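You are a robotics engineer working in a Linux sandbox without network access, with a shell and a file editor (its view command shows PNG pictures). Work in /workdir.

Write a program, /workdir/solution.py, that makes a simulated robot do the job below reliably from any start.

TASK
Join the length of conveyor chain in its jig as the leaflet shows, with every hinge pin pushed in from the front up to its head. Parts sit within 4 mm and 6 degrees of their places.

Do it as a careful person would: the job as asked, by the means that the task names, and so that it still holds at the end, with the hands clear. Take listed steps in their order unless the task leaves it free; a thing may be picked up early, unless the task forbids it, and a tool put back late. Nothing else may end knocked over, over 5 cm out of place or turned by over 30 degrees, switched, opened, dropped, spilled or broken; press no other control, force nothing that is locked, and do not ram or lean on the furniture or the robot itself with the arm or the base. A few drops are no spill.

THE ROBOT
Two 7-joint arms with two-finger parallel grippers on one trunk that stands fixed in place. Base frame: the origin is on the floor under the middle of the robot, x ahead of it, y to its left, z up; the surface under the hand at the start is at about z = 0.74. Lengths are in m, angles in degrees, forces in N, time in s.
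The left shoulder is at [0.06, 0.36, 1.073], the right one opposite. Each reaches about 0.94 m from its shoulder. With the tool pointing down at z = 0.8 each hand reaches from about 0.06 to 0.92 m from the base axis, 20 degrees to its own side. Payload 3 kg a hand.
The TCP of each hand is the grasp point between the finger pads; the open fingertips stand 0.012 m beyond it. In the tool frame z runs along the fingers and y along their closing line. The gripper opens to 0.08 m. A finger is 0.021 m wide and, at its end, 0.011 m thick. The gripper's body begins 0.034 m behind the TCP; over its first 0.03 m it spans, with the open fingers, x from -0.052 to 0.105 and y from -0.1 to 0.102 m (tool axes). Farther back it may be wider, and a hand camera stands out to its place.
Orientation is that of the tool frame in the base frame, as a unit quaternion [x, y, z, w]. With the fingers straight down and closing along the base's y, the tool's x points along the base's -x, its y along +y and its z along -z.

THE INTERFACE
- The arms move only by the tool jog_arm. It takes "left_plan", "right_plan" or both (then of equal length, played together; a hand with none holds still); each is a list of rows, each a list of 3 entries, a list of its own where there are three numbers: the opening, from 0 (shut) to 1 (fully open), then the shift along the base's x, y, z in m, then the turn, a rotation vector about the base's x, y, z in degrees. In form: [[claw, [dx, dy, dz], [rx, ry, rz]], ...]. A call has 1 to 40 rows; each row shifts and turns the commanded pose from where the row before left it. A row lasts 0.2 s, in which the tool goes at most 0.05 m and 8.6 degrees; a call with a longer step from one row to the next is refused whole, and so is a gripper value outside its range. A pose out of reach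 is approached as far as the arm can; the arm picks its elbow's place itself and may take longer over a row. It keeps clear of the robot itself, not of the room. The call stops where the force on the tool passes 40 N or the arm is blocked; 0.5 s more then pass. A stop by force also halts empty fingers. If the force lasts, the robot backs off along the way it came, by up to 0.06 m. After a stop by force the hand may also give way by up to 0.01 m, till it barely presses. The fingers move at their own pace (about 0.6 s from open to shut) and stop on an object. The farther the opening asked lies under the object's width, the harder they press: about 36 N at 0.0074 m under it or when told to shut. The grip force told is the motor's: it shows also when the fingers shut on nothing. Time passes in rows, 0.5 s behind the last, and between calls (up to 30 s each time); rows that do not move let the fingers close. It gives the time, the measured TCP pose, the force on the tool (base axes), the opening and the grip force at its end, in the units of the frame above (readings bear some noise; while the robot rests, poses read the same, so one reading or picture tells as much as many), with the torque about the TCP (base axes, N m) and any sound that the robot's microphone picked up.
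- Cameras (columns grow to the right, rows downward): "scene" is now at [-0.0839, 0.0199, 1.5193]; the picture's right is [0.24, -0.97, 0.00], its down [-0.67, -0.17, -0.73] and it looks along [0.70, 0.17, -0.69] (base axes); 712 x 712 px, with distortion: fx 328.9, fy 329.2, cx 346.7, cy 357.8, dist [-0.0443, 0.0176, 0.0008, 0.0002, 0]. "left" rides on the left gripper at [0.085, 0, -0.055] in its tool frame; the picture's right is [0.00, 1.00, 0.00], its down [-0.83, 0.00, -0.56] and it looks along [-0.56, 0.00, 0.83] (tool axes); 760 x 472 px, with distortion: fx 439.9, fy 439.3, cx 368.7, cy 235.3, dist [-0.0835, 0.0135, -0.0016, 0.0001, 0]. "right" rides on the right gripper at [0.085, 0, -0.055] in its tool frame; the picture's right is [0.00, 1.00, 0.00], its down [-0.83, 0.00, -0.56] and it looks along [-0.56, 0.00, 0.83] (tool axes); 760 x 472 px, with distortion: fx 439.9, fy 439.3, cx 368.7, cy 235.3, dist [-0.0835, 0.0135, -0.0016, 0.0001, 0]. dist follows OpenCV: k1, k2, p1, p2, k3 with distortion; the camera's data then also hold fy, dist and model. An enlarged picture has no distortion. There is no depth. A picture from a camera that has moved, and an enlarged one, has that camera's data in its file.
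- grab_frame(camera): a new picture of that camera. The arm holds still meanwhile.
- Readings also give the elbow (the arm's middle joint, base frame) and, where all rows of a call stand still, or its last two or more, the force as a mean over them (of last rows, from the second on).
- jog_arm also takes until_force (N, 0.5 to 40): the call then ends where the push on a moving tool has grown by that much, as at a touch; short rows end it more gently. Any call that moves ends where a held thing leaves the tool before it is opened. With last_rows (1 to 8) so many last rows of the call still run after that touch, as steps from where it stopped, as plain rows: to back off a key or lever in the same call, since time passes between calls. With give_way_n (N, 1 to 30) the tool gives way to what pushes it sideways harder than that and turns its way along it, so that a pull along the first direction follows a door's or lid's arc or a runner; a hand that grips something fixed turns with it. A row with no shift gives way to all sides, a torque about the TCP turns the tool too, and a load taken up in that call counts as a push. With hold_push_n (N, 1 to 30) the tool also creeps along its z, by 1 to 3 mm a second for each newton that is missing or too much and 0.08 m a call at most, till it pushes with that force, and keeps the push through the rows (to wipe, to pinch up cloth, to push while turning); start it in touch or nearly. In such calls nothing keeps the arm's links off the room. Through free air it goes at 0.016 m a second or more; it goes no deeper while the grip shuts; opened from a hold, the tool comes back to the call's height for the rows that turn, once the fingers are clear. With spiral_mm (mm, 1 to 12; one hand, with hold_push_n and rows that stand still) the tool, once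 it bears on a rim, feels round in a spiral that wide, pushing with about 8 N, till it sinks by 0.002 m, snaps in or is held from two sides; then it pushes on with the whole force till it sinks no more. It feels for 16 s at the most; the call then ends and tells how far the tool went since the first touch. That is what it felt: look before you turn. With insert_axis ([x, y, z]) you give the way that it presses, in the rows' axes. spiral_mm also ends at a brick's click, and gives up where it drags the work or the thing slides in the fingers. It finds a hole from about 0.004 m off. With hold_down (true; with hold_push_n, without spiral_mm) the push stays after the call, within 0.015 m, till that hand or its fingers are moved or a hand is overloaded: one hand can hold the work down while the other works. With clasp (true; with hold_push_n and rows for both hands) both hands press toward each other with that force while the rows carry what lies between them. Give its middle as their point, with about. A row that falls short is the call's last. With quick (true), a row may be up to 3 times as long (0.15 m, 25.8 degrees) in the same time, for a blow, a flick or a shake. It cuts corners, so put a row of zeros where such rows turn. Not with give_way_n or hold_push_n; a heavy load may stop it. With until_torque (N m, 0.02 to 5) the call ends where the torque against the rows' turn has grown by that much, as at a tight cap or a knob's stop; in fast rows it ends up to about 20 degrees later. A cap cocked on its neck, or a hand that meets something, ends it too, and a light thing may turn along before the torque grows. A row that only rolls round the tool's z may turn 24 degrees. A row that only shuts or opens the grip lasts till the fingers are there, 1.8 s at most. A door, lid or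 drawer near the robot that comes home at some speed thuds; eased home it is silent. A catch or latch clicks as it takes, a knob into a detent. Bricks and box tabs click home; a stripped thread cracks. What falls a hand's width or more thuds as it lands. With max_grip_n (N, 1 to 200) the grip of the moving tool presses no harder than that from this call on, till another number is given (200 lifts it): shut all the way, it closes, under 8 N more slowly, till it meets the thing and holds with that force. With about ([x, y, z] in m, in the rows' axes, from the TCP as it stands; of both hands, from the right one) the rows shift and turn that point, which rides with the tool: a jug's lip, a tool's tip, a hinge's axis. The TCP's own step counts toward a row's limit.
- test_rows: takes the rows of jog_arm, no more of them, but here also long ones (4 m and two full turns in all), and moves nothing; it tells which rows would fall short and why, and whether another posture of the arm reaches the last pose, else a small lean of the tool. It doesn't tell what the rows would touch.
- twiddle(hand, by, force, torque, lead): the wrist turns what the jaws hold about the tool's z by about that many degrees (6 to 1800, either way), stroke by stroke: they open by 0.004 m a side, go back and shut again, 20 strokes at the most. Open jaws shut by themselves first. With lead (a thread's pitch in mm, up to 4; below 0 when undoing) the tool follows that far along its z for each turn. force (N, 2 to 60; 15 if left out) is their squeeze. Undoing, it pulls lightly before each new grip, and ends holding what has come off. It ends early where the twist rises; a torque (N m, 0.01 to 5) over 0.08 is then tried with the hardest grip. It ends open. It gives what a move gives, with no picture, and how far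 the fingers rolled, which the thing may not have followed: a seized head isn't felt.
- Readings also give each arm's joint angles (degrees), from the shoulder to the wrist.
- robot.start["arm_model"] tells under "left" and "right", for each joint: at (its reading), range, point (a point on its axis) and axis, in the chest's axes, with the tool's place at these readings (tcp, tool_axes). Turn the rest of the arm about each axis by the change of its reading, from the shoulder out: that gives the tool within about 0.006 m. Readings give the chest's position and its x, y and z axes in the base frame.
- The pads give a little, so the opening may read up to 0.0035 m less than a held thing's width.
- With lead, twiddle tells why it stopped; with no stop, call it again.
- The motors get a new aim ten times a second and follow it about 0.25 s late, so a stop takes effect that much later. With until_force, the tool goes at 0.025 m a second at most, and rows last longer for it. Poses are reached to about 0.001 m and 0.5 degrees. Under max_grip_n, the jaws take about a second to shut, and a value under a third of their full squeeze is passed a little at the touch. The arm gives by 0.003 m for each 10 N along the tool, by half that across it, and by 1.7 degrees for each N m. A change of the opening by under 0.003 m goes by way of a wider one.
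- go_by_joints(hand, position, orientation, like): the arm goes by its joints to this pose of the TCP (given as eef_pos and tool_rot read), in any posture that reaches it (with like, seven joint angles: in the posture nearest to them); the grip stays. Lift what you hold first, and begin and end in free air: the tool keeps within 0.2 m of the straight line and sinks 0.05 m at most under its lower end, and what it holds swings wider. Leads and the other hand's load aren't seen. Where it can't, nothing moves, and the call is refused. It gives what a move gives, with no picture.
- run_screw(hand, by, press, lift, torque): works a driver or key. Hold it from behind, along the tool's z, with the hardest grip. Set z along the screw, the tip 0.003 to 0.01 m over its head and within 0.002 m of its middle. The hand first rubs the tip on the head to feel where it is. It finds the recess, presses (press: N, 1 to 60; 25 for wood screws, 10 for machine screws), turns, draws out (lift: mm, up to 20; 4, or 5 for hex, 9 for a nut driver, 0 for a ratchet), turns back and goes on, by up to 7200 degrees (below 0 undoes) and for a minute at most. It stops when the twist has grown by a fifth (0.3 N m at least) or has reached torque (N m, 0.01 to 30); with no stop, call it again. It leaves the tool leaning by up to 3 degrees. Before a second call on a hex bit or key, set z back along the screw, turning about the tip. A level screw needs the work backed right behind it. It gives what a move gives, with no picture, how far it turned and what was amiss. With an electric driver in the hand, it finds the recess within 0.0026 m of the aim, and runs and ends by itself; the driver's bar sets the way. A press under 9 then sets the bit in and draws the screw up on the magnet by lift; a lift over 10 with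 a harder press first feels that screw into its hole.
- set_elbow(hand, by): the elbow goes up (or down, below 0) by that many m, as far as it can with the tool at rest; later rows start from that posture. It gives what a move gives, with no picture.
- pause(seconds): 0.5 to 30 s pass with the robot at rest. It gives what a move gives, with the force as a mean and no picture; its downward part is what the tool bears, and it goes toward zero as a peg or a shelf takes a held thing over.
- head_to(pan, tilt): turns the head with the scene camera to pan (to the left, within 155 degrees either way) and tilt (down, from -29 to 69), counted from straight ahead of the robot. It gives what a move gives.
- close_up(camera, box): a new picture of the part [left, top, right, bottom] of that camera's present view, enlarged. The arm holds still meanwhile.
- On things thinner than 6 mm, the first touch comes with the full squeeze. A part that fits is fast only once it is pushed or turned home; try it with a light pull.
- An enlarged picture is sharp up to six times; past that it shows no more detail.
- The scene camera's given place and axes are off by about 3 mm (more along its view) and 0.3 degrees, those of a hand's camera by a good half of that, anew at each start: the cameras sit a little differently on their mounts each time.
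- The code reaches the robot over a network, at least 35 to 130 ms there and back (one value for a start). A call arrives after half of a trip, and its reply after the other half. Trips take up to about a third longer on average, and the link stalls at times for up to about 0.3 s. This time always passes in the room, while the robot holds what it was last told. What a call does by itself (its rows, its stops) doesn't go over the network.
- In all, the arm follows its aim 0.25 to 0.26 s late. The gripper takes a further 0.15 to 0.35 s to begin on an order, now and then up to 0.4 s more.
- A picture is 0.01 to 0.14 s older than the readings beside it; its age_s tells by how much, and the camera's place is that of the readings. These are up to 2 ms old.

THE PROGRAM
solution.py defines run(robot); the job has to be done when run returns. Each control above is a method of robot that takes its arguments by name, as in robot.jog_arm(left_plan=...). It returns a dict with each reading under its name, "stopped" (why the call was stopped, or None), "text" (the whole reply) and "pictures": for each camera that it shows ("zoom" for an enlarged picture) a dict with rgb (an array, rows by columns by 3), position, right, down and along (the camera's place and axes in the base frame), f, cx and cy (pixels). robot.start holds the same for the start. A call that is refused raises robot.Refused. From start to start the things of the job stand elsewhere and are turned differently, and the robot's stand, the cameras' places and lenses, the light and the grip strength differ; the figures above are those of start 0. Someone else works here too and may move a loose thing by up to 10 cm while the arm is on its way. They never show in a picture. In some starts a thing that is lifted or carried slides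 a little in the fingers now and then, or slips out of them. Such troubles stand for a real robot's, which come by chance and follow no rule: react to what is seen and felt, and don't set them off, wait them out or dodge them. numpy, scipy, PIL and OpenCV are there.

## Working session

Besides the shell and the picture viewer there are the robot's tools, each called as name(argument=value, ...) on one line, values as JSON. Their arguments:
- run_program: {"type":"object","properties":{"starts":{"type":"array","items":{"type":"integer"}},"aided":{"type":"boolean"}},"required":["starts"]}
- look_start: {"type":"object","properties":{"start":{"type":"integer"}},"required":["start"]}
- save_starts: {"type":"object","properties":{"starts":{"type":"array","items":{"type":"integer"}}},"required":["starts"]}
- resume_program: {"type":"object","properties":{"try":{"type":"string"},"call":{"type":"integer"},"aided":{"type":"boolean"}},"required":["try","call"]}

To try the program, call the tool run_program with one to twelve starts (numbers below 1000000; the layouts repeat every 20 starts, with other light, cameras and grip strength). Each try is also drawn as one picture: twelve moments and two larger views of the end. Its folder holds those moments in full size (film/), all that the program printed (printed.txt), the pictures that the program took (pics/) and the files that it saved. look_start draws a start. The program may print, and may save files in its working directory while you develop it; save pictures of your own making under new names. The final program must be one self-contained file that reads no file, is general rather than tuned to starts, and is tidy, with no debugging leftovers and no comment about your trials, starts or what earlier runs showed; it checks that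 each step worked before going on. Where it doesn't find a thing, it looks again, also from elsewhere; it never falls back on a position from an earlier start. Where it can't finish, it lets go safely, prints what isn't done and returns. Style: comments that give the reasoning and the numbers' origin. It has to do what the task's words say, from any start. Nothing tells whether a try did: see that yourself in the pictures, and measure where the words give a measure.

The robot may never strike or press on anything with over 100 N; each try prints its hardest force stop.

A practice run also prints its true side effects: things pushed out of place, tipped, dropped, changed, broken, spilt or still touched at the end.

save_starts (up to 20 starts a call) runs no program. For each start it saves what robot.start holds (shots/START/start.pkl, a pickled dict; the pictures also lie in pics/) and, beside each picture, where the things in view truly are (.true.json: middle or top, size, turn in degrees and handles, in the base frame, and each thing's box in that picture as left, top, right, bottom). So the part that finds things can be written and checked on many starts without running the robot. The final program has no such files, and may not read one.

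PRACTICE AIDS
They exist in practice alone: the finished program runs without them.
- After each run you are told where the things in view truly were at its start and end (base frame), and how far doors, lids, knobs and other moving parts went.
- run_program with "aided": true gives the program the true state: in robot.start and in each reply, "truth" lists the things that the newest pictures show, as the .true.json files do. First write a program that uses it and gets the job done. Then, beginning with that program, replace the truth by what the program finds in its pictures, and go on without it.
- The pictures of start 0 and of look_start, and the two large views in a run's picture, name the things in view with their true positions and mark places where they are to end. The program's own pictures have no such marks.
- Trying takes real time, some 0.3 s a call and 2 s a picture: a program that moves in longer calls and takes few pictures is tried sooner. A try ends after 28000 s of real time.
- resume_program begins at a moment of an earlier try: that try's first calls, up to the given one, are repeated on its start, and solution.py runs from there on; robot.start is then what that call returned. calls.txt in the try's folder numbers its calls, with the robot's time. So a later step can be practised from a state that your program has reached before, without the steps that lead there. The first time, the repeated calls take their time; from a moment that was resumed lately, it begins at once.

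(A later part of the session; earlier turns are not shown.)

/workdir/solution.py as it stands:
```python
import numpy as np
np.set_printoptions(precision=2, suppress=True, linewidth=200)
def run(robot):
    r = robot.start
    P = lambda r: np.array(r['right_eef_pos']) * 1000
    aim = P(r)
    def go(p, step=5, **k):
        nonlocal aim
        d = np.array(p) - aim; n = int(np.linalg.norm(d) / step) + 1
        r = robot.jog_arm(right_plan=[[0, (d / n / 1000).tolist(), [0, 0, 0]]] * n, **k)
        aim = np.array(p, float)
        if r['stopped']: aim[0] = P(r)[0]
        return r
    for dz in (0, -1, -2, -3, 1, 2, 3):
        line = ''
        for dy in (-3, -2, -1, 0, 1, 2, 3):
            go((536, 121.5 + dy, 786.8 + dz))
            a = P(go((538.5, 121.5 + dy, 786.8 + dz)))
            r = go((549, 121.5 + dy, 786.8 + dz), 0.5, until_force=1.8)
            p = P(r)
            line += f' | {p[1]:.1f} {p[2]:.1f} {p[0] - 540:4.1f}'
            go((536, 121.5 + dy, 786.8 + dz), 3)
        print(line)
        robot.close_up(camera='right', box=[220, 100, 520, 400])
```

View /workdir/dev/a.png

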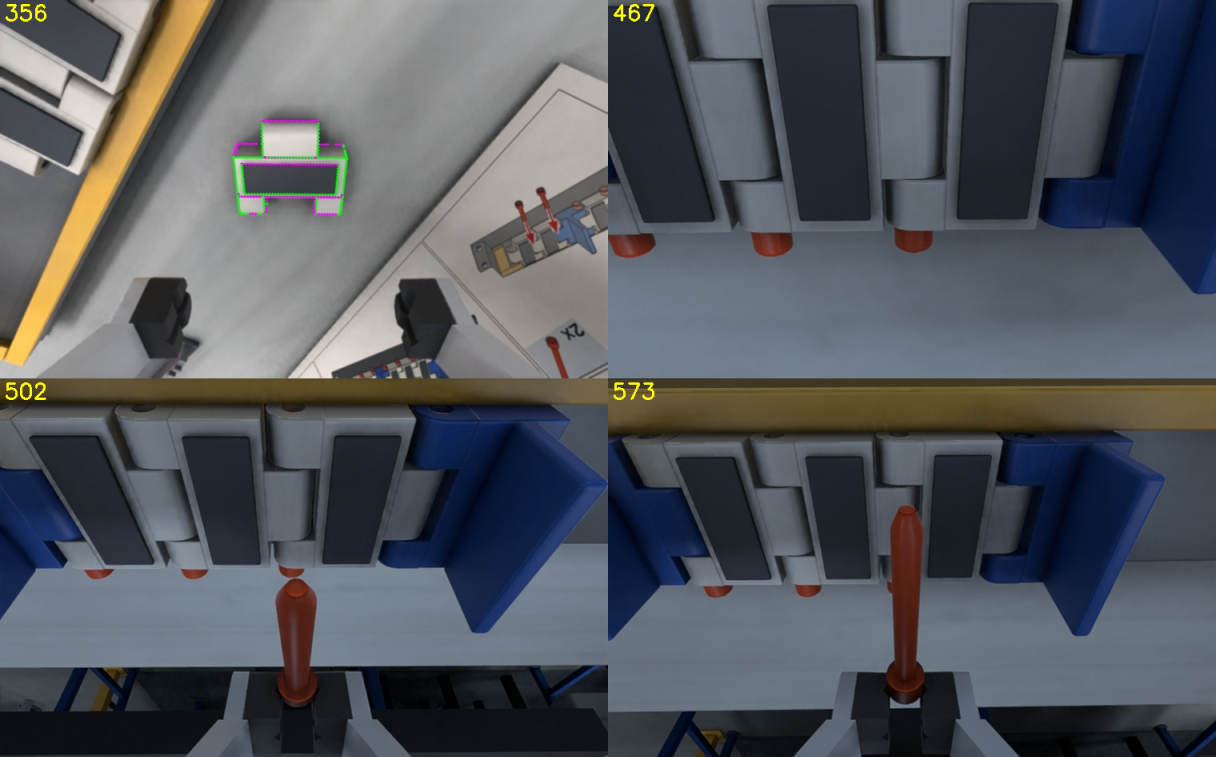

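```bash
cd /workdir && ls -la . src dev && cat dev/build.sh && cat src/p1_geometry.py
```

```text
.:
total 40
drwxr-xr-x  9 agent agent 4096 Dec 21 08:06 .
drwxr-xr-x 22 root  root  4096 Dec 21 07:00 ..
drwxr-xr-x  2 agent agent 4096 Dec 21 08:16 __pycache__
drwxr-xr-x  2 agent agent 4096 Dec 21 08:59 dev
drwxr-xr-x  2 agent agent 4096 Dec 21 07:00 pics
drwxr-xr-x 30 agent agent 4096 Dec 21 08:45 runs
drwxr-xr-x 22 agent agent 4096 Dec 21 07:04 shots
-rw-r--r--  1 agent agent  982 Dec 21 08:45 solution.py
drwxr-xr-x  2 agent agent 4096 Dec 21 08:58 src
drwxr-xr-x  3 agent agent 4096 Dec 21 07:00 start0

dev:
total 13340
drwxr-xr-x 2 agent agent    4096 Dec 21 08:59 .
drwxr-xr-x 9 agent agent    4096 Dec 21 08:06 ..
-rw-r--r-- 1 agent agent 1015351 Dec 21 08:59 a.png
-rw-r--r-- 1 agent agent 1750447 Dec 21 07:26 b.png
-rwxr-xr-x 1 agent agent     167 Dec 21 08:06 build.sh
-rw-r--r-- 1 agent agent    1207 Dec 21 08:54 core.py
-rw-r--r-- 1 agent agent    1634 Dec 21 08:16 dbg.py
-rw-r--r-- 1 agent agent    2017 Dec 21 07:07 exp1.py
-rw-r--r-- 1 agent agent    1363 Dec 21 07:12 exp2.py
-rw-r--r-- 1 agent agent    1044 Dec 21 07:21 exp3.py
-rw-r--r-- 1 agent agent    4232 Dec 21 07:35 exp4.py
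-rw-r--r-- 1 agent agent    7701 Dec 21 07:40 exp5.py
-rw-r--r-- 1 agent agent     636 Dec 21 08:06 exp6.py
-rw-r--r-- 1 agent agent     987 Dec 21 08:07 hand.py
-rw-r--r-- 1 agent agent    2186 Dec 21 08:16 hooks.py
-rw-r--r-- 1 agent agent   50111 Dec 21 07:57 layouts.pkl
-rw-r--r-- 1 agent agent    2103 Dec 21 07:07 lib0.py
-rw-r--r-- 1 agent agent    1100 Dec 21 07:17 m2.py
-rw-r--r-- 1 agent agent    4596 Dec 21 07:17 measure.py
-rw-r--r-- 1 agent agent     542 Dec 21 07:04 mont.py
-rw-r--r-- 1 agent agent 3115026 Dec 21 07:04 mont_left.png
-rw-r--r-- 1 agent agent 3075555 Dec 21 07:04 mont_right.png
-rw-r--r-- 1 agent agent 4518213 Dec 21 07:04 mont_scene.png
-rw-r--r-- 1 agent agent     911 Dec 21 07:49 ov.py
-rw-r--r-- 1 agent agent     851 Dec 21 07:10 sheet.py
-rw-r--r-- 1 agent agent     967 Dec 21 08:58 t1.py
-rw-r--r-- 1 agent agent    1945 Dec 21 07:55 t_find.py
-rw-r--r-- 1 agent agent    2786 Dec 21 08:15 t_plan.py
-rw-r--r-- 1 agent agent     761 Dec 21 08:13 t_why.py
-rw-r--r-- 1 agent agent    1421 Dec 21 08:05 top.py
-rw-r--r-- 1 agent agent    4177 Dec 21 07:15 vis0.py
-rw-r--r-- 1 agent agent     480 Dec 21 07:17 x.npy

src:
total 80
drwxr-xr-x 2 agent agent  4096 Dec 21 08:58 .
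drwxr-xr-x 9 agent agent  4096 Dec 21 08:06 ..
-rw-r--r-- 1 agent agent  9571 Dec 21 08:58 p1_geometry.py
-rw-r--r-- 1 agent agent  8691 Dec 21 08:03 p2_vision.py
-rw-r--r-- 1 agent agent  7685 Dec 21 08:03 p2b_find.py
-rw-r--r-- 1 agent agent  7600 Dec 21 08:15 p3_robot.py
-rw-r--r-- 1 agent agent 31897 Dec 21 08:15 p4_job.py
#!/bin/sh
cd /workdir && cat src/p1_geometry.py src/p2_vision.py src/p2b_find.py src/p3_robot.py src/p4_job.py "$@" > solution.py && python3 -m py_compile solution.py
import collections
import functools
import itertools

import cv2
import numpy as np
from scipy.spatial import ConvexHull
from scipy.spatial.transform import Rotation

inv, norm = np.linalg.inv, np.linalg.norm


# ------------------------------------------------------------------------------------------------
# Poses: 4 x 4 matrices, in mm and degrees
# ------------------------------------------------------------------------------------------------

def pose(place=(0, 0, 0), axes=np.eye(3)):
    T = np.eye(4)
    T[:3, :3], T[:3, 3] = axes, place
    return T


def shift(x=0.0, y=0.0, z=0.0):
    return pose((x, y, z))


def turn(x=0.0, y=0.0, z=0.0):
    return pose(axes=Rotation.from_rotvec([x, y, z], degrees=True).as_matrix())


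def nudge(six):
    return shift(*six[:3]) @ turn(*six[3:])


def rotvec(T):
    return Rotation.from_matrix(T[:3, :3]).as_rotvec(degrees=True)


def offset(A, B):
    """B as seen from A: shift and rotation vector."""
    T = inv(A) @ B
    return np.r_[T[:3, 3], rotvec(T)]


def apply(T, points):
    return np.asarray(points, float) @ T[:3, :3].T + T[:3, 3]


def heading(vector):
    return np.degrees(np.arctan2(vector[1], vector[0]))


def wrap(angle):
    return (angle + 180) % 360 - 180


def unit(vectors):
    return vectors / np.maximum(norm(vectors, axis=-1, keepdims=True), 1e-12)


def apart(A, B):
    """Distance of two poses as seen from above."""
    return norm(A[:2, 3] - B[:2, 3])


def upright(T):
    """The pose with its tilt taken out."""
    return shift(*T[:3, 3]) @ turn(z=heading(T[:, 0]))


DOWN = turn(y=180)      # fingers straight down, closing along y, the camera's side toward -x


# ------------------------------------------------------------------------------------------------
# Shapes
# ------------------------------------------------------------------------------------------------

class Solid:
    """A convex body. Parts are lists of these, both to match pictures and to keep clear."""

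    def __init__(self, points, bevel=0.0):
        self.points, self.bevel = np.asarray(points, float), bevel
        hull = ConvexHull(self.points)
        faces = hull.equations
        self.planes = np.unique(faces.round(6), axis=0)
        edges = []
        for i, (corners, neighbours) in enumerate(zip(hull.simplices, hull.neighbors)):
            for k, j in enumerate(neighbours):
                if j > i and faces[i, :3] @ faces[j, :3] < 0.9999:
                    edges.append([*self.points[np.delete(corners, k)], faces[i, :3], faces[j, :3]])
        self.edges = np.array(edges)
        self.skin = np.unique(np.concatenate([np.linspace(a, b, int(norm(b - a) // 8) + 2)
                                              for a, b in self.edges[:, :2]]).round(1), axis=0)

    def distance(self, points):
        """How far the points lie outside (never more than they do); below 0 inside."""
        return (points @ self.planes[:, :3].T + self.planes[:, 3]).max(-1)

    def hides(self, points, eye):
        """Whether the body lies between each point and the eye."""
        height = points @ self.planes[:, :3].T + self.planes[:, 3]
        slope = (eye - points) @ self.planes[:, :3].T
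        crossing = -height / np.where(np.abs(slope) < 1e-9, 1e-9, slope)
        enters = np.where(slope < 0, crossing, 0).max(1)
        leaves = np.where(slope >= 0, crossing, 1).min(1)
        return np.maximum(enters, 0) < np.minimum(leaves, 1)

    def outline(self, eye, step):
        """Samples of the edges that show from the eye: points, directions along and outward, and
        whether the edge is on the silhouette."""
        a, b, n1, n2 = self.edges.transpose(1, 0, 2)
        front1, front2 = ((eye - a) * n1).sum(1) > 0, ((eye - a) * n2).sum(1) > 0
        bend = (n1 * n2).sum(1)
        sharp, rim = bend < 0.8, front1 ^ front2
        shown = np.flatnonzero(rim | (sharp & front1))
        counts = np.maximum(1, norm(b - a, axis=1)[shown] // step).astype(int)
        e = np.repeat(shown, counts)
        share = np.concatenate([(np.arange(n) + 0.5) / n for n in counts])
        points, along = a[e] + (b - a)[e] * share[:, None], unit((b - a)[e])
        mitre = (n1 + n2)[e]
        across = unit(np.cross(along, eye - points))
        across *= np.sign((across * mitre).sum(1))[:, None]
        outward = np.where(rim[e, None], across, unit(mitre))
        # A rounded edge shows a little inside the sharp corner.
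        points += self.bevel * sharp[e, None] * (outward - mitre / (1 + bend[e, None]))
        return points, along, outward, rim[e]


def box(x, y, z, bevel=0.0):
    return Solid(list(itertools.product(x, y, z)), bevel)


def lug(side, y):
    """A hinge lug: round about its hole, flat where it joins the link's body."""
    arc = np.radians(np.linspace(-90, 90, 13))
    profile = [(PITCH / 2 + 7.4 * np.cos(a), AXIS_Z + 7.45 * np.sin(a)) for a in arc] + [(11.9, 0), (11.9, 14.9)]
    return Solid([(side * x, v, z) for x, z in profile for v in y], 0.4)


def turned(profile, bevel=0.0):
    """A round body about the y axis, from (y, radius) pairs."""
    arc = np.radians(np.arange(0, 360, 15))
    return Solid([(r * np.cos(a), y, r * np.sin(a)) for y, r in profile for a in arc], bevel)


class Part:
    """What a thing looks like: its solids and the colour that sets it off."""

    def __init__(self, colour, solids):
        self.colour, self.solids = colour, solids
        self.points = np.concatenate([s.points for s in solids])


# All sizes were measured in close-ups from several sides.
# Link: origin under its middle, +x toward the tongue, the fork at -x, the hinge holes along y.
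PITCH, AXIS_Z, LINK_WIDTH = 40.0, 7.5, 56.0
LINK_BODY = [box((-11.9, 11.9), (-27.9, 27.9), (0, 14.9), 0.4),
             lug(1, (-13.4, 13.4)), lug(-1, (13.9, 27.9)), lug(-1, (-27.9, -13.9))]
PLAIN = Part('white', LINK_BODY + [box((-9.05, 9.05), (-23.9, 23.9), (14.9, 16.75), 0.4)])
FLIGHT = Part('blue', LINK_BODY + [box((-2.85, 2.85), (-27.65, 27.65), (14.9, 44.0), 0.4)])

# Pin: origin under its head, +y toward the tip.
PIN_LENGTH, HEAD_LENGTH, HEAD_WIDTH = 55.0, 9.0, 11.0
PIN = Part('red', [turned([(-HEAD_LENGTH, 5.5), (0, 5.5)], 0.7), turned([(0, 3), (50.5, 3), (PIN_LENGTH, 1.5)])])

# Jig: origin on the bed in the corner of the back rail and the left stop, +x along the chain, +y back.
JIG_LENGTH, BED_HEIGHT, RAIL_HEIGHT = 337.7, 30.0, 6.0
JIG = Part('yellow', [box((-21.2, 356.9), (0, 12.2), (0, 5.3), 0.5),
                      box((-21.2, 0), (-56.3, -0.3), (0, 5.1), 0.5),
                      box((0, 14.8), (-40.3, -16.6), (0, 5.4), 0.5),
                      box((JIG_LENGTH, 356.9), (-56.3, -0.3), (0, 5.1), 0.5)])

JIG_BODY = [box((-22, 358), (-56.5, 12.5), (-BED_HEIGHT, 0)), box((-47, 383), (-58, 14), (-BED_HEIGHT, -21)), *JIG.solids]
LINK_PLACES = [shift(28 + PITCH * i, -28.3) for i in range(8)]
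FORK_HOLE = shift(-PITCH / 2, -LINK_WIDTH / 2, AXIS_Z)      # a pin that is home, seen from the link

# Leaflet: an A3 sheet on a stand. Origin under the middle of its front edge, +y back.
LEAFLET_LEAN, LEAFLET_ROWS = 26.8, (10, 94, 178, 262)
# It is found to about 10 mm, so the body to keep clear of is that much larger.
LEAFLET = [Solid([(x, y, z) for x in (-222, 222) for y, z in ((-12, 0), (134, 290), (205, 0))])]

# The hand, in the tool frame, as the scene camera shows it and with about 2 mm to spare:
# its body, the box on its back, the camera on its stalk, and the wrist.
CAMERA = pose((85, 0, -55), np.array([[0, 1, 0], [-0.828, 0, -0.561], [-0.561, 0, 0.828]]).T)
HAND = [Solid([(i * x, j * y, z) for x, y, z in ((21, 102, -33), (24, 105, -45), (34, 107, -105))
               for i in (1, -1) for j in (1, -1)]),
        box((-55, -20), (-19, 19), (-80, -38)),
        Solid([(x, y, z) for x, z in ((95, -42), (111, -64), (90, -82), (30, -102), (30, -82), (76, -55))
               for y in (-15, 15)]),
        box((-80, 80), (-80, 80), (-300, -105))]
FINGERTIP = 12.0


@functools.lru_cache(maxsize=None)
def fingers(opening, margin=0.0):
    sections = [(FINGERTIP + margin, 9.5, 12), (-4, 10.5, 13.5), (-22, 11, 26), (-34, 11, 27)]
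    return [Solid([(x, side * (opening / 2 + y), z) for z, half, thick in part
                   for x in (-half - margin, half + margin) for y in (-margin, thick + margin)])
            for side in (1, -1) for part in (sections[:2], sections[1:])]


class Line:
    """A single edge that always shows; it stands in for a solid."""

    def __init__(self, start, end, outward):
        self.points, self.outward = np.linspace(start, end, 12), np.tile(outward, (12, 1))

    def outline(self, eye, step):
        return self.points, unit(np.gradient(self.points, axis=0)), self.outward, np.ones(12, bool)

    def hides(self, points, eye):
        return np.zeros(len(points), bool)


# The end and the outer side of each black fingertip when the hand is open: the mean of 80 cameras' pictures.
RUBBER_TIPS = Part('black', [line for side in (1, -1) for line in (
    Line((9.4, side * 42, 9.55), (9.4, side * 47.5, 9.55), (0, 0, 1)),
    Line((9.4, side * 49.3, 8), (9.4, side * 49.3, -3), (0, side, 0)))])


def gap(bodies, others):
    """About the least distance between two lists of (pose, solids); below 0 if they overlap."""
    least = np.inf
    for (A, first), (B, second) in itertools.product(bodies, others):
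        for T, skins, solids in ((inv(B) @ A, first, second), (inv(A) @ B, second, first)):
            points = apply(T, np.concatenate([s.skin for s in skins]))
            least = min(least, *(s.distance(points).min() for s in solids))
    return least
```

```bash
cd /workdir && cat src/p2_vision.py src/p2b_find.py
```

```text
# ------------------------------------------------------------------------------------------------
# Pictures: the outline of a part's model is laid on the edges that a picture shows
# ------------------------------------------------------------------------------------------------

def camera_pose(picture):
    u, _, v = np.linalg.svd(np.array([picture['right'], picture['down'], picture['along']]).T)
    return pose(np.array(picture['position']) * 1000, u @ v)


class View:
    """An undistorted picture, its camera's pose and the things known to stand in its way."""

    def __init__(self, picture, correction=np.eye(4), blockers=()):
        self.pose, self.blockers = camera_pose(picture) @ correction, list(blockers)
        self.focus, self.centre = picture['f'], np.array([picture['cx'], picture['cy']])
        self.size = np.array(picture['rgb'].shape[1::-1])
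        self.rgb = cv2.GaussianBlur(picture['rgb'].astype(np.float32), (0, 0), 0.8)
        # Table, bed and plain links are all grey, so the median pixel shows the colour cast.
        sample = self.rgb[::6, ::6].reshape(-1, 3) + 1
        self.rgb /= np.median(sample / sample.mean(1, keepdims=True), axis=0)
        self.rgb *= 150 / max(np.percentile(sample.mean(1), 85), 30)
        self.planes = {}

    def plane(self, colour):
        """One grey-scale picture in which things of that colour are bright."""
        if colour not in self.planes:
            weights = {'white': (1 / 3,) * 3, 'black': (-1 / 3,) * 3, 'yellow': (0.5, 0.5, -1),
                       'red': (1, -0.5, -0.5), 'blue': (-0.5, -0.5, 1)}[colour]
            self.planes[colour] = self.rgb @ np.array(weights, np.float32)
        return self.planes[colour]

    def project(self, points, camera=None):
        camera = self.pose if camera is None else camera
        q = (points - camera[:3, 3]) @ camera[:3, :3]
        return self.centre + self.focus * q[..., :2] / np.maximum(q[..., 2:], 1)

    def inside(self, pixels, margin=2):
        return ((pixels > margin) & (pixels < self.size - 1 - margin)).all(-1)

    def at_height(self, pixels, z):
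        """Where the rays through these pixels cross a level plane."""
        flat = (np.asarray(pixels, float) - self.centre) / self.focus
        rays = np.concatenate([flat, np.ones_like(flat[..., :1])], -1) @ self.pose[:3, :3].T
        return self.pose[:3, 3] + rays * ((z - self.pose[2, 3]) / np.minimum(rays[..., 2:], -1e-3))

    def sample(self, image, pixels):
        grid = pixels.reshape(len(pixels), -1, 2).astype(np.float32)
        values = cv2.remap(image, grid[..., 0], grid[..., 1], cv2.INTER_LINEAR, borderMode=cv2.BORDER_REPLICATE)
        return values.reshape(pixels.shape[:-1] + image.shape[2:])

    def hidden(self, points, others=()):
        """Which points (base frame) lie behind a blocker or behind one of the other (pose, solids)."""
        covered = np.zeros(len(points), bool)
        for T, solids in self.blockers + list(others):
            local, eye = apply(inv(T), points), apply(inv(T), self.pose[:3, 3])
            for solid in solids:
                covered |= solid.hides(local, eye)
        return covered


class Edges:
    """For each visible sample of a part's outline, the nearest clear edge within `reach` mm."""

    def __init__(self, view, part, T, reach, others=()):
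        self.view = view
        eye = apply(inv(T), view.pose[:3, 3])
        points, along, outward, rim = map(np.concatenate, zip(*[s.outline(eye, 1.5) for s in part.solids]))
        pixels = view.project(apply(T, points))
        # Just outside a rounded edge, so that a solid doesn't hide its own outline.
        keep = view.inside(pixels) & ~view.hidden(apply(T, points + 0.7 * outward), [(T, part.solids), *others])
        if part.colour in ('yellow', 'red'):        # their inner edges are too faint to trust
            keep &= rim
        points, along, outward, rim, pixels = points[keep], along[keep], outward[keep], rim[keep], pixels[keep]
        self.expected = len(points)
        self.points, self.pixels, self.normals, self.scale = points, pixels, pixels, np.zeros(0)
        if not self.expected:
            return
        tangent = unit(view.project(apply(T, points + 0.1 * along)) - pixels)
        normal = tangent[:, ::-1] * [1, -1]
        normal *= np.where(((view.project(apply(T, points + 0.1 * outward)) - pixels) * normal).sum(1) < 0, -1, 1)[:, None]
        scale = view.focus / norm(eye - points, axis=1)                     # pixels per mm
        span = int(max(2, reach * np.median(scale))) + 1
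        steps = np.arange(-span - 2, span + 3)
        grid = (pixels[:, None, None] + steps[:, None, None] * normal[:, None, None]
                + np.array([-2, 0, 2])[:, None] * tangent[:, None, None])
        fall = self.fall(part.colour, grid)
        if part.colour == 'white':                  # lit or shaded, it may be brighter or darker than the table
            fall = np.abs(fall)
        elif part.colour == 'blue':
            fall = np.where(rim[:, None], np.maximum(fall, 0), 0) + np.abs(self.fall('white', grid)) / 2
        before, middle, after = fall[:, :-2], fall[:, 1:-1], fall[:, 2:]
        strength = np.where((middle >= before) & (middle > after) & (middle > 1.0), middle, 0)
        best = (np.sqrt(strength) * np.exp(-(steps[2:-2] / span) ** 2)).argmax(1)
        before, middle, after, strength = (a[np.arange(len(best)), best] for a in (before, middle, after, strength))
        found = steps[2:-2][best] + 0.5 * (before - after) / np.minimum(before - 2 * middle + after, -1e-6)
        good = strength > 0
        self.points, self.normals, self.scale = points[good], normal[good], scale[good]
        self.pixels = (pixels + found[:, None] * normal)[good]

    def fall(self, colour, grid):
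        profile = self.view.sample(self.view.plane(colour), grid).mean(2)
        return (profile[:, :-2] - profile[:, 2:]) / 2

    def misses(self, T, correction=np.eye(4)):
        """How far (mm) the model's outline lies from each edge."""
        pixels = self.view.project(apply(T, self.points), self.view.pose @ correction)
        return ((pixels - self.pixels) * self.normals).sum(1) / self.scale


def robust_step(misses, x, spread, width):
    """Gauss-Newton on the misses; those beyond `width` count less, and x stays within about `spread`."""
    for _ in range(3):
        r = misses(x)
        slopes = np.array([(misses(x + dx) - r) / 0.01 for dx in 0.01 * np.eye(len(x))]).T
        # Neighbouring samples err alike, so each counts as if it were good to four widths only.
        weight = 1 / (1 + (r / width) ** 2) ** 2 / (4 * width) ** 2
        x = x - np.linalg.solve(slopes.T @ (slopes * weight[:, None]) + np.diag(1 / spread ** 2),
                                slopes.T @ (weight * r) + x / spread ** 2)
    return x


def fit(views, part, guess, spread, reaches=(3, 2, 1.2, 0.7), others=()):
    """The part's pose near the guess, and the share of its visible outline that lies on an edge.
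    `spread` is how far off the guess may be, along and about the part's own axes."""
    x, spread = np.zeros(6), np.array(spread, float)
    for reach in reaches:
        edges = [Edges(view, part, guess @ nudge(x), reach, others) for view in views]
        expected, edges = sum(e.expected for e in edges), [e for e in edges if len(e.points)]
        if expected < 12 or not edges:
            return guess, 0.0
        x = robust_step(lambda x: np.concatenate([e.misses(guess @ nudge(x)) for e in edges]), x, spread, reach / 2.5)
    T = guess @ nudge(x)
    return T, sum((np.abs(e.misses(T)) < np.maximum(0.3, 0.7 / e.scale)).sum() for e in edges) / expected


def best_fit(views, part, guesses, spread, reaches=(3, 2, 1.2, 0.7), others=()):
    return max((fit(views, part, guess, spread, reaches, others) for guess in guesses), key=lambda found: found[1])


def fit_mount(views, part, guess, others=()):
    """Views of one fixed part from several sides show how the camera really sits on the hand.
    Gives the correction to the camera's pose and the part's pose."""
    x, spread = np.zeros(12), np.array([3, 3, 3, 1, 1, 1] + [20, 20, 20, 3, 3, 5], float)
    told = [view.pose for view in views]
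    for reach in (4, 3, 2, 1.2, 0.7, 0.7):
        edges = []
        for view, camera in zip(views, told):
            view.pose = camera @ nudge(x[:6])
            edges.append(Edges(view, part, guess @ nudge(x[6:]), reach, others))
            view.pose = camera
        x = robust_step(lambda x: np.concatenate([e.misses(guess @ nudge(x[6:]), nudge(x[:6])) for e in edges]),
                        x, spread, reach / 2.5)
    return nudge(x[:6]), guess @ nudge(x[6:])


# ------------------------------------------------------------------------------------------------
# Finding things in a picture of any camera
# ------------------------------------------------------------------------------------------------

class Thing:
    def __init__(self, part, T, match=1.0):
        self.part, self.pose, self.match = part, T, match

    @property
    def middle(self):
        return apply(self.pose, (self.part.points.min(0) + self.part.points.max(0)) / 2)

    @property
    def body(self):
        return self.pose, self.part.solids


def blobs(mask, smallest=12):
    """The outlines of the mask's patches."""
    contours = cv2.findContours(mask.astype(np.uint8), cv2.RETR_CCOMP, cv2.CHAIN_APPROX_NONE)[0]
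    return [c[:, 0] for c in contours if -cv2.contourArea(c, oriented=True) >= smallest]


def coloured(view, colour, share):
    """Where the colour makes up that share of the brightness; shade doesn't change this much."""
    return view.plane(colour) > share * view.rgb.max(2) + 4


def rectangle(view, outline, z):
    """The level rectangle at height z that looks like the outline: pose (x is the long side), length, width."""
    (x, y), (length, width), angle = cv2.minAreaRect(view.at_height(outline, z)[:, :2].astype(np.float32))
    if width > length:
        length, width, angle = width, length, angle + 90
    return shift(x, y, z) @ turn(z=angle), length, width


def grain(view, point):
    """Millimetres per pixel there."""
    return norm(view.pose[:3, 3] - point) / view.focus


def distinct(things, gap):
    kept = []
    for thing in sorted(things, key=lambda t: -t.match):
        if all(norm(thing.middle - other.middle) > gap for other in kept):
            kept.append(thing)
    return kept


def find_jig(view, table):
    """The yellow rail and stops. One end is enough, since an arm may hide the other."""
    found = []
    for outline in blobs(coloured(view, 'yellow', 0.22), 40):
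        T, length, width = rectangle(view, outline, table + BED_HEIGHT + RAIL_HEIGHT)
        if not (150 < length < 410 and 50 < width < 95 and 200 < norm(T[:2, 3]) < 1200):
            continue
        if T[:2, 1] @ T[:2, 3] < 0:         # the rail is on the side away from the robot
            T = T @ turn(z=180)
        guesses = [T @ shift(x, width / 2 - 12, -RAIL_HEIGHT) for x in (21 - length / 2, length / 2 - 357)]
        found.append(Thing(JIG, *best_fit([view], JIG, guesses, (8, 8, 5, 0.1, 0.1, 3), (10, 6, 3))))
    found = distinct(found, 0)
    return found[0].pose if found and found[0].match > 0.4 else None


def refine(view, part, guesses, others=()):
    """The best fit for a thing that rests on something level, with a search as wide as the view is coarse."""
    blur = grain(view, guesses[0][:3, 3])
    spread = (6, 6, 3, 1 if part is PIN else 0.3, 0.01 if part is PIN else 0.3, 8)
    T, _ = best_fit([view], part, guesses, spread, (3 + 2 * blur, 2 + blur), others)
    return Thing(part, *fit([view], part, T, spread, (1.2 + blur, 0.6 + blur), others))


def find_plain(view, z, wanted):
    """Plain links that lie upright on the height z, by the dark pad inside their white rim."""
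    grey = view.plane('white')
    size = int(30 / grain(view, view.at_height(view.size / 2, z))) | 1         # wider than the pad
    darkness = grey / (cv2.morphologyEx(grey, cv2.MORPH_CLOSE, np.ones((size, size), np.uint8)) + 1)
    pads = []
    for level in (0.45, 0.58, 0.7):
        for outline in blobs(darkness < level):
            T, length, width = rectangle(view, outline, z + 16)
            area = cv2.contourArea(view.at_height(outline, z + 16)[:, :2].astype(np.float32))
            if 41 < length < 54 and 13 < width < 23 and area > 0.78 * length * width and wanted(T):
                pads.append(Thing(PLAIN, T @ shift(z=-16), area / length / width))
    return [refine(view, PLAIN, [pad.pose @ turn(z=90), pad.pose @ turn(z=-90)]) for pad in distinct(pads, 20)]


def silhouette(view, part, T, corner, shape):
    image = np.zeros(shape, np.uint8)
    for solid in part.solids:
        hull = cv2.convexHull(((view.project(apply(T, solid.points)) - corner) * 8).astype(np.int32))
        cv2.fillConvexPoly(image, hull, 1, shift=3)
    return image


def match_silhouette(view, part, outline, z, rests):
    """Tries each way of resting at every heading on the patch. Gives (overlap, pose), the best first."""
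    margin = np.ptp(outline, axis=0).max() // 3
    corner = outline.min(0) - margin
    shape = tuple((outline.max(0) + margin - corner)[::-1])
    patch = cv2.fillPoly(np.zeros(shape, np.uint8), [outline - corner], 1)

    def middle(image):
        m = cv2.moments(image, True)
        return view.at_height(corner + np.array([m['m10'], m['m01']]) / max(m['m00'], 1), z + 12) * [1, 1, 0]

    goal, results = middle(patch), []
    for rest, angle in itertools.product(rests, range(0, 360, 10)):
        T = shift(*goal[:2], z) @ turn(z=angle) @ rest
        T = shift(*goal - middle(silhouette(view, part, T, corner, shape))) @ T
        image = silhouette(view, part, T, corner, shape)
        results.append(((image & patch).sum() / (image | patch).sum(), T))
    return sorted(results, key=lambda result: -result[0])


def find_flights(view, z, wanted):
    """Flight links on the height z, by their blue silhouette."""
    found = []
    for outline in blobs(coloured(view, 'blue', 0.25), 60):
        T, length, width = rectangle(view, outline, z + 12)
        if 45 < length < 125 and 30 < width < 90 and wanted(T):
            results = match_silhouette(view, FLIGHT, outline, z, [np.eye(4)])
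            if results[0][0] > 0.72:
                found.append(refine(view, FLIGHT, [T for _, T in results[:4]]))
    return found


def find_pins(view, z, wanted):
    """Pins whose axis lies level at about the height z."""
    found = []
    for outline in blobs(coloured(view, 'red', 0.3)):
        T, length, width = rectangle(view, outline, z)
        if 55 < length < 80 and 7 < width < 21 and wanted(T):
            # The enclosing rectangle leans on one side of the head, so take the patch's own axis.
            points = view.at_height(outline, z)
            T = shift(*T[:3, 3]) @ turn(z=heading(np.linalg.svd(points - points.mean(0), full_matrices=False)[2][0]))
            found.append(refine(view, PIN, [T @ turn(z=a) @ shift(y=(HEAD_LENGTH - PIN_LENGTH) / 2) for a in (90, -90)]))
    return found


def find_leaflet(view, jig):
    """The leaflet's stand behind the jig, by the ruled lines between its panels."""
    across, up = np.linspace(-200, 200, 25), np.linspace(12, 260, 16)
    lines = [(x, 0, s) for x in across for s in LEAFLET_ROWS] + [(x, 0, s) for s in up for x in (-200, -100, 200)]
    lines += [(x, 0, s) for s in up for x in ((0, 100) if s > LEAFLET_ROWS[1] else (50, 50))]
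    lines = apply(turn(x=-LEAFLET_LEAN), lines)
    grey = view.plane('white')
    ink = np.clip(cv2.morphologyEx(grey, cv2.MORPH_BLACKHAT, np.ones((5, 5), np.uint8)) - 3, 0, 12)
    best, score = jig @ shift(JIG_LENGTH / 2, 220, -BED_HEIGHT), 0
    for span, step, turns in ((180, 6, np.arange(-30, 31, 2.0)), (8, 2, np.arange(-2, 2.1, 0.5))):
        smooth = cv2.GaussianBlur(ink, (0, 0), 0.5 * step / grain(view, best[:3, 3]))
        places = apply(best, list(itertools.product(*[np.arange(-span, span + 1, step)] * 2, [0])))
        tried = []
        for angle in turns:
            axes = (best @ turn(z=angle))[:3, :3]
            scores = view.sample(smooth, view.project(places[:, None] + lines @ axes.T)).mean(1)
            tried.append((scores.max(), pose(places[scores.argmax()], axes)))
        score, best = max(tried, key=lambda t: t[0])
    return best
```

```bash
cd /workdir && cat src/p3_robot.py
```

```text
# ------------------------------------------------------------------------------------------------
# The robot
# ------------------------------------------------------------------------------------------------

class Trouble(Exception):
    """A step didn't work; the table has to be looked at again."""


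class Rig:
    """The robot and its newest readings."""

    def __init__(self, robot):
        self.robot, self.readings = robot, dict(robot.start)
        self.lenses = robot.start['pictures']
        self.scene_camera = camera_pose(self.lenses['scene'])
        self.scene_error = np.eye(4)

    def call(self, name, **arguments):
        try:
            reply = getattr(self.robot, name)(**arguments)
        except self.robot.Refused as refusal:
            raise Trouble(f'{name} was refused: {refusal}') from None
        self.readings.update(reply)
        return reply

    def close_up(self, name, camera, points):
        """An undistorted picture that takes in these points (None: all that the camera sees)."""
        lens = self.lenses[name]
        size = np.array(lens['rgb'].shape[1::-1])
        low, high = np.zeros(2), size
        if points is not None:
            q = apply(inv(camera), points)
            flat = np.clip(q[:, :2] / np.maximum(q[:, 2:], 1), -1.2, 1.2)
            r2 = (flat ** 2).sum(1, keepdims=True)
            pixels = flat * (1 + lens['dist'][0] * r2 + lens['dist'][1] * r2 ** 2) * lens['f'] + [lens['cx'], lens['cy']]
            low = np.clip(pixels.min(0) - 8, 0, size - 60)
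            high = np.clip(pixels.max(0) + 8, low + 60, size)
        return self.call('close_up', camera=name, box=[int(v) for v in (*low, *high)])['pictures']['zoom']

    def look(self, points=None):
        view = View(self.close_up('scene', self.scene_camera, points))
        view.pose = self.scene_error @ view.pose
        return view


class Arm:
    # From the arm model: the wrist's middle lies 207 mm behind the TCP and 88 mm toward the shoulder,
    # and at most 718 mm from the shoulder. The last joint ends at -209 and 119; the elbow's swing takes up to 14.
    WRIST_BACK, WRIST_IN, STRETCH, ROLLS = 207, 88, 718, (-195, 105)

    def __init__(self, rig, name):
        self.rig, self.name = rig, name
        self.shoulder = (np.array(rig.readings['chest position']) + rig.readings['arm_model'][name]['point'][0]) * 1000
        self.side = 1 if name == 'left' else -1     # the two arms count their joints in opposite senses
        self.camera_error = np.eye(4)               # these three are set by Job.calibrate
        self.finger_error = np.eye(4)
        self.jig = None
        self.aim = self.pose                        # rows count from the commanded pose, not from the measured one
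        self.opening = 80.0
        self.parked = False

    def read(self, key):
        return self.rig.readings[f'{self.name}_{key}']

    @property
    def pose(self):
        axes = Rotation.from_quat(self.read('tool_rot')).as_matrix()
        return pose(np.array(self.read('eef_pos')) * 1000, axes) @ self.finger_error

    @property
    def width(self):
        return self.read('width') * 1000

    def look(self, points=None):
        picture = self.rig.close_up(self.name, self.pose @ CAMERA, points)
        return View(picture, self.camera_error, [(self.pose, fingers(round(self.width), 1.5))])

    def roll(self, T):
        """About what the last joint reads at that pose: the hand's heading less the arm's."""
        angle = self.side * (heading(T[:, 1]) - 90 - heading(T[:3, 3] - self.shoulder))
        return (angle + 225) % 360 - 225

    def spare_reach(self, T):
        """By how many mm the arm could reach farther; below 0 if it can't take the pose."""
        flange = T[:3, 3] - self.WRIST_BACK * T[:3, 2] - self.shoulder
        wrist = flange - self.WRIST_IN * unit(flange - (flange @ T[:3, 2]) * T[:3, 2])
        return self.STRETCH - norm(wrist) if self.ROLLS[0] < self.roll(T) < self.ROLLS[1] else -1

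    def path(self, start, goal, step):
        """Poses on the straight way, turning the way round that the last joint allows."""
        way = goal[:3, 3] - start[:3, 3]
        spin = wrap(heading(goal[:, 1]) - heading(start[:, 1]))
        if abs(spin) > 20:
            swing = wrap(heading(goal[:3, 3] - self.shoulder) - heading(start[:3, 3] - self.shoulder))
            spin += 360 * round((self.side * (self.roll(goal) - self.roll(start)) + swing - spin) / 360)
        tilt = rotvec(turn(z=-spin) @ goal @ inv(start))
        count = int(max(norm(way) / step, (abs(spin) + norm(tilt)) / 8)) + 1        # a row turns 8.6 at most
        return [pose(start[:3, 3] + s * way, (turn(z=s * spin) @ turn(*s * tilt) @ start)[:3, :3])
                for s in np.arange(1, count + 1) / count]

    def jog(self, poses, **options):
        """Runs through the poses, one row each. Gives why it stopped short, or None."""
        self.parked = False
        for first in range(0, len(poses), 40):
            told = [T @ inv(self.finger_error) for T in [self.aim] + poses[first:first + 40]]
            rows = [[self.opening / 80, ((B[:3, 3] - A[:3, 3]) / 1000).tolist(), rotvec(B @ inv(A)).tolist()]
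                    for A, B in zip(told, told[1:])]
            reply = self.rig.call('jog_arm', **{f'{self.name}_plan': rows}, **options)
            self.aim = told[-1] @ self.finger_error
            if reply['stopped'] or 'out of reach' in reply['text']:
                self.aim = self.pose
                return reply['stopped'] or 'out of reach'
        return None

    def move(self, *goals, step=35.0):
        """A move through free air. A row of rest at each corner keeps the arm from cutting it."""
        poses = [self.aim]
        for goal in goals:
            if np.abs(offset(poses[-1], goal)).max() > 0.05:
                poses += self.path(poses[-1], goal, step) + [goal]
        stopped = self.jog(poses[1:-1]) if len(poses) > 1 else None
        if stopped:
            raise Trouble(f'the {self.name} arm stopped: {stopped}')

    def creep(self, goal, force, step):
        """Goes toward the goal until the push has grown by `force` N. True if it touched."""
        poses = self.path(self.aim, goal, step)
        line = [self.aim] + self.path(self.aim, goal, 0.1)
        stopped = self.jog(poses, until_force=force)
        if stopped and 'as much as was asked' not in stopped:
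            raise Trouble(f'the {self.name} arm stopped: {stopped}')
        if stopped:         # the commanded pose stays on the line, as far along as the tool got
            here = self.pose[:3, 3]
            self.aim = min(line, key=lambda T: norm(T[:3, 3] - here))
        return bool(stopped)

    def feel(self, way, force, step):
        return self.creep(shift(*way) @ self.aim, force, step)

    def settle(self, goal, within, step=5.0, axes=np.eye(3)):
        """Friction in the joints leaves the tool up to 1 mm and 0.5 degrees off, so correct until it reads
        close enough along the given axes. True if it touched something on the way."""
        for _ in range(5):
            if self.creep(goal, 6, step):
                return True
            error, twist = axes.T @ axes @ (goal[:3, 3] - self.pose[:3, 3]), rotvec(goal @ inv(self.pose))
            if norm(error) < within and norm(twist) < 0.6:
                break
            self.aim = pose(self.aim[:3, 3] - 0.6 * error, (turn(*-0.6 * twist * (norm(twist) >= 0.6)) @ self.aim)[:3, :3])
        return False

    def grip(self, opening):
        self.opening = opening
        self.jog([self.aim])
        return self.width
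```

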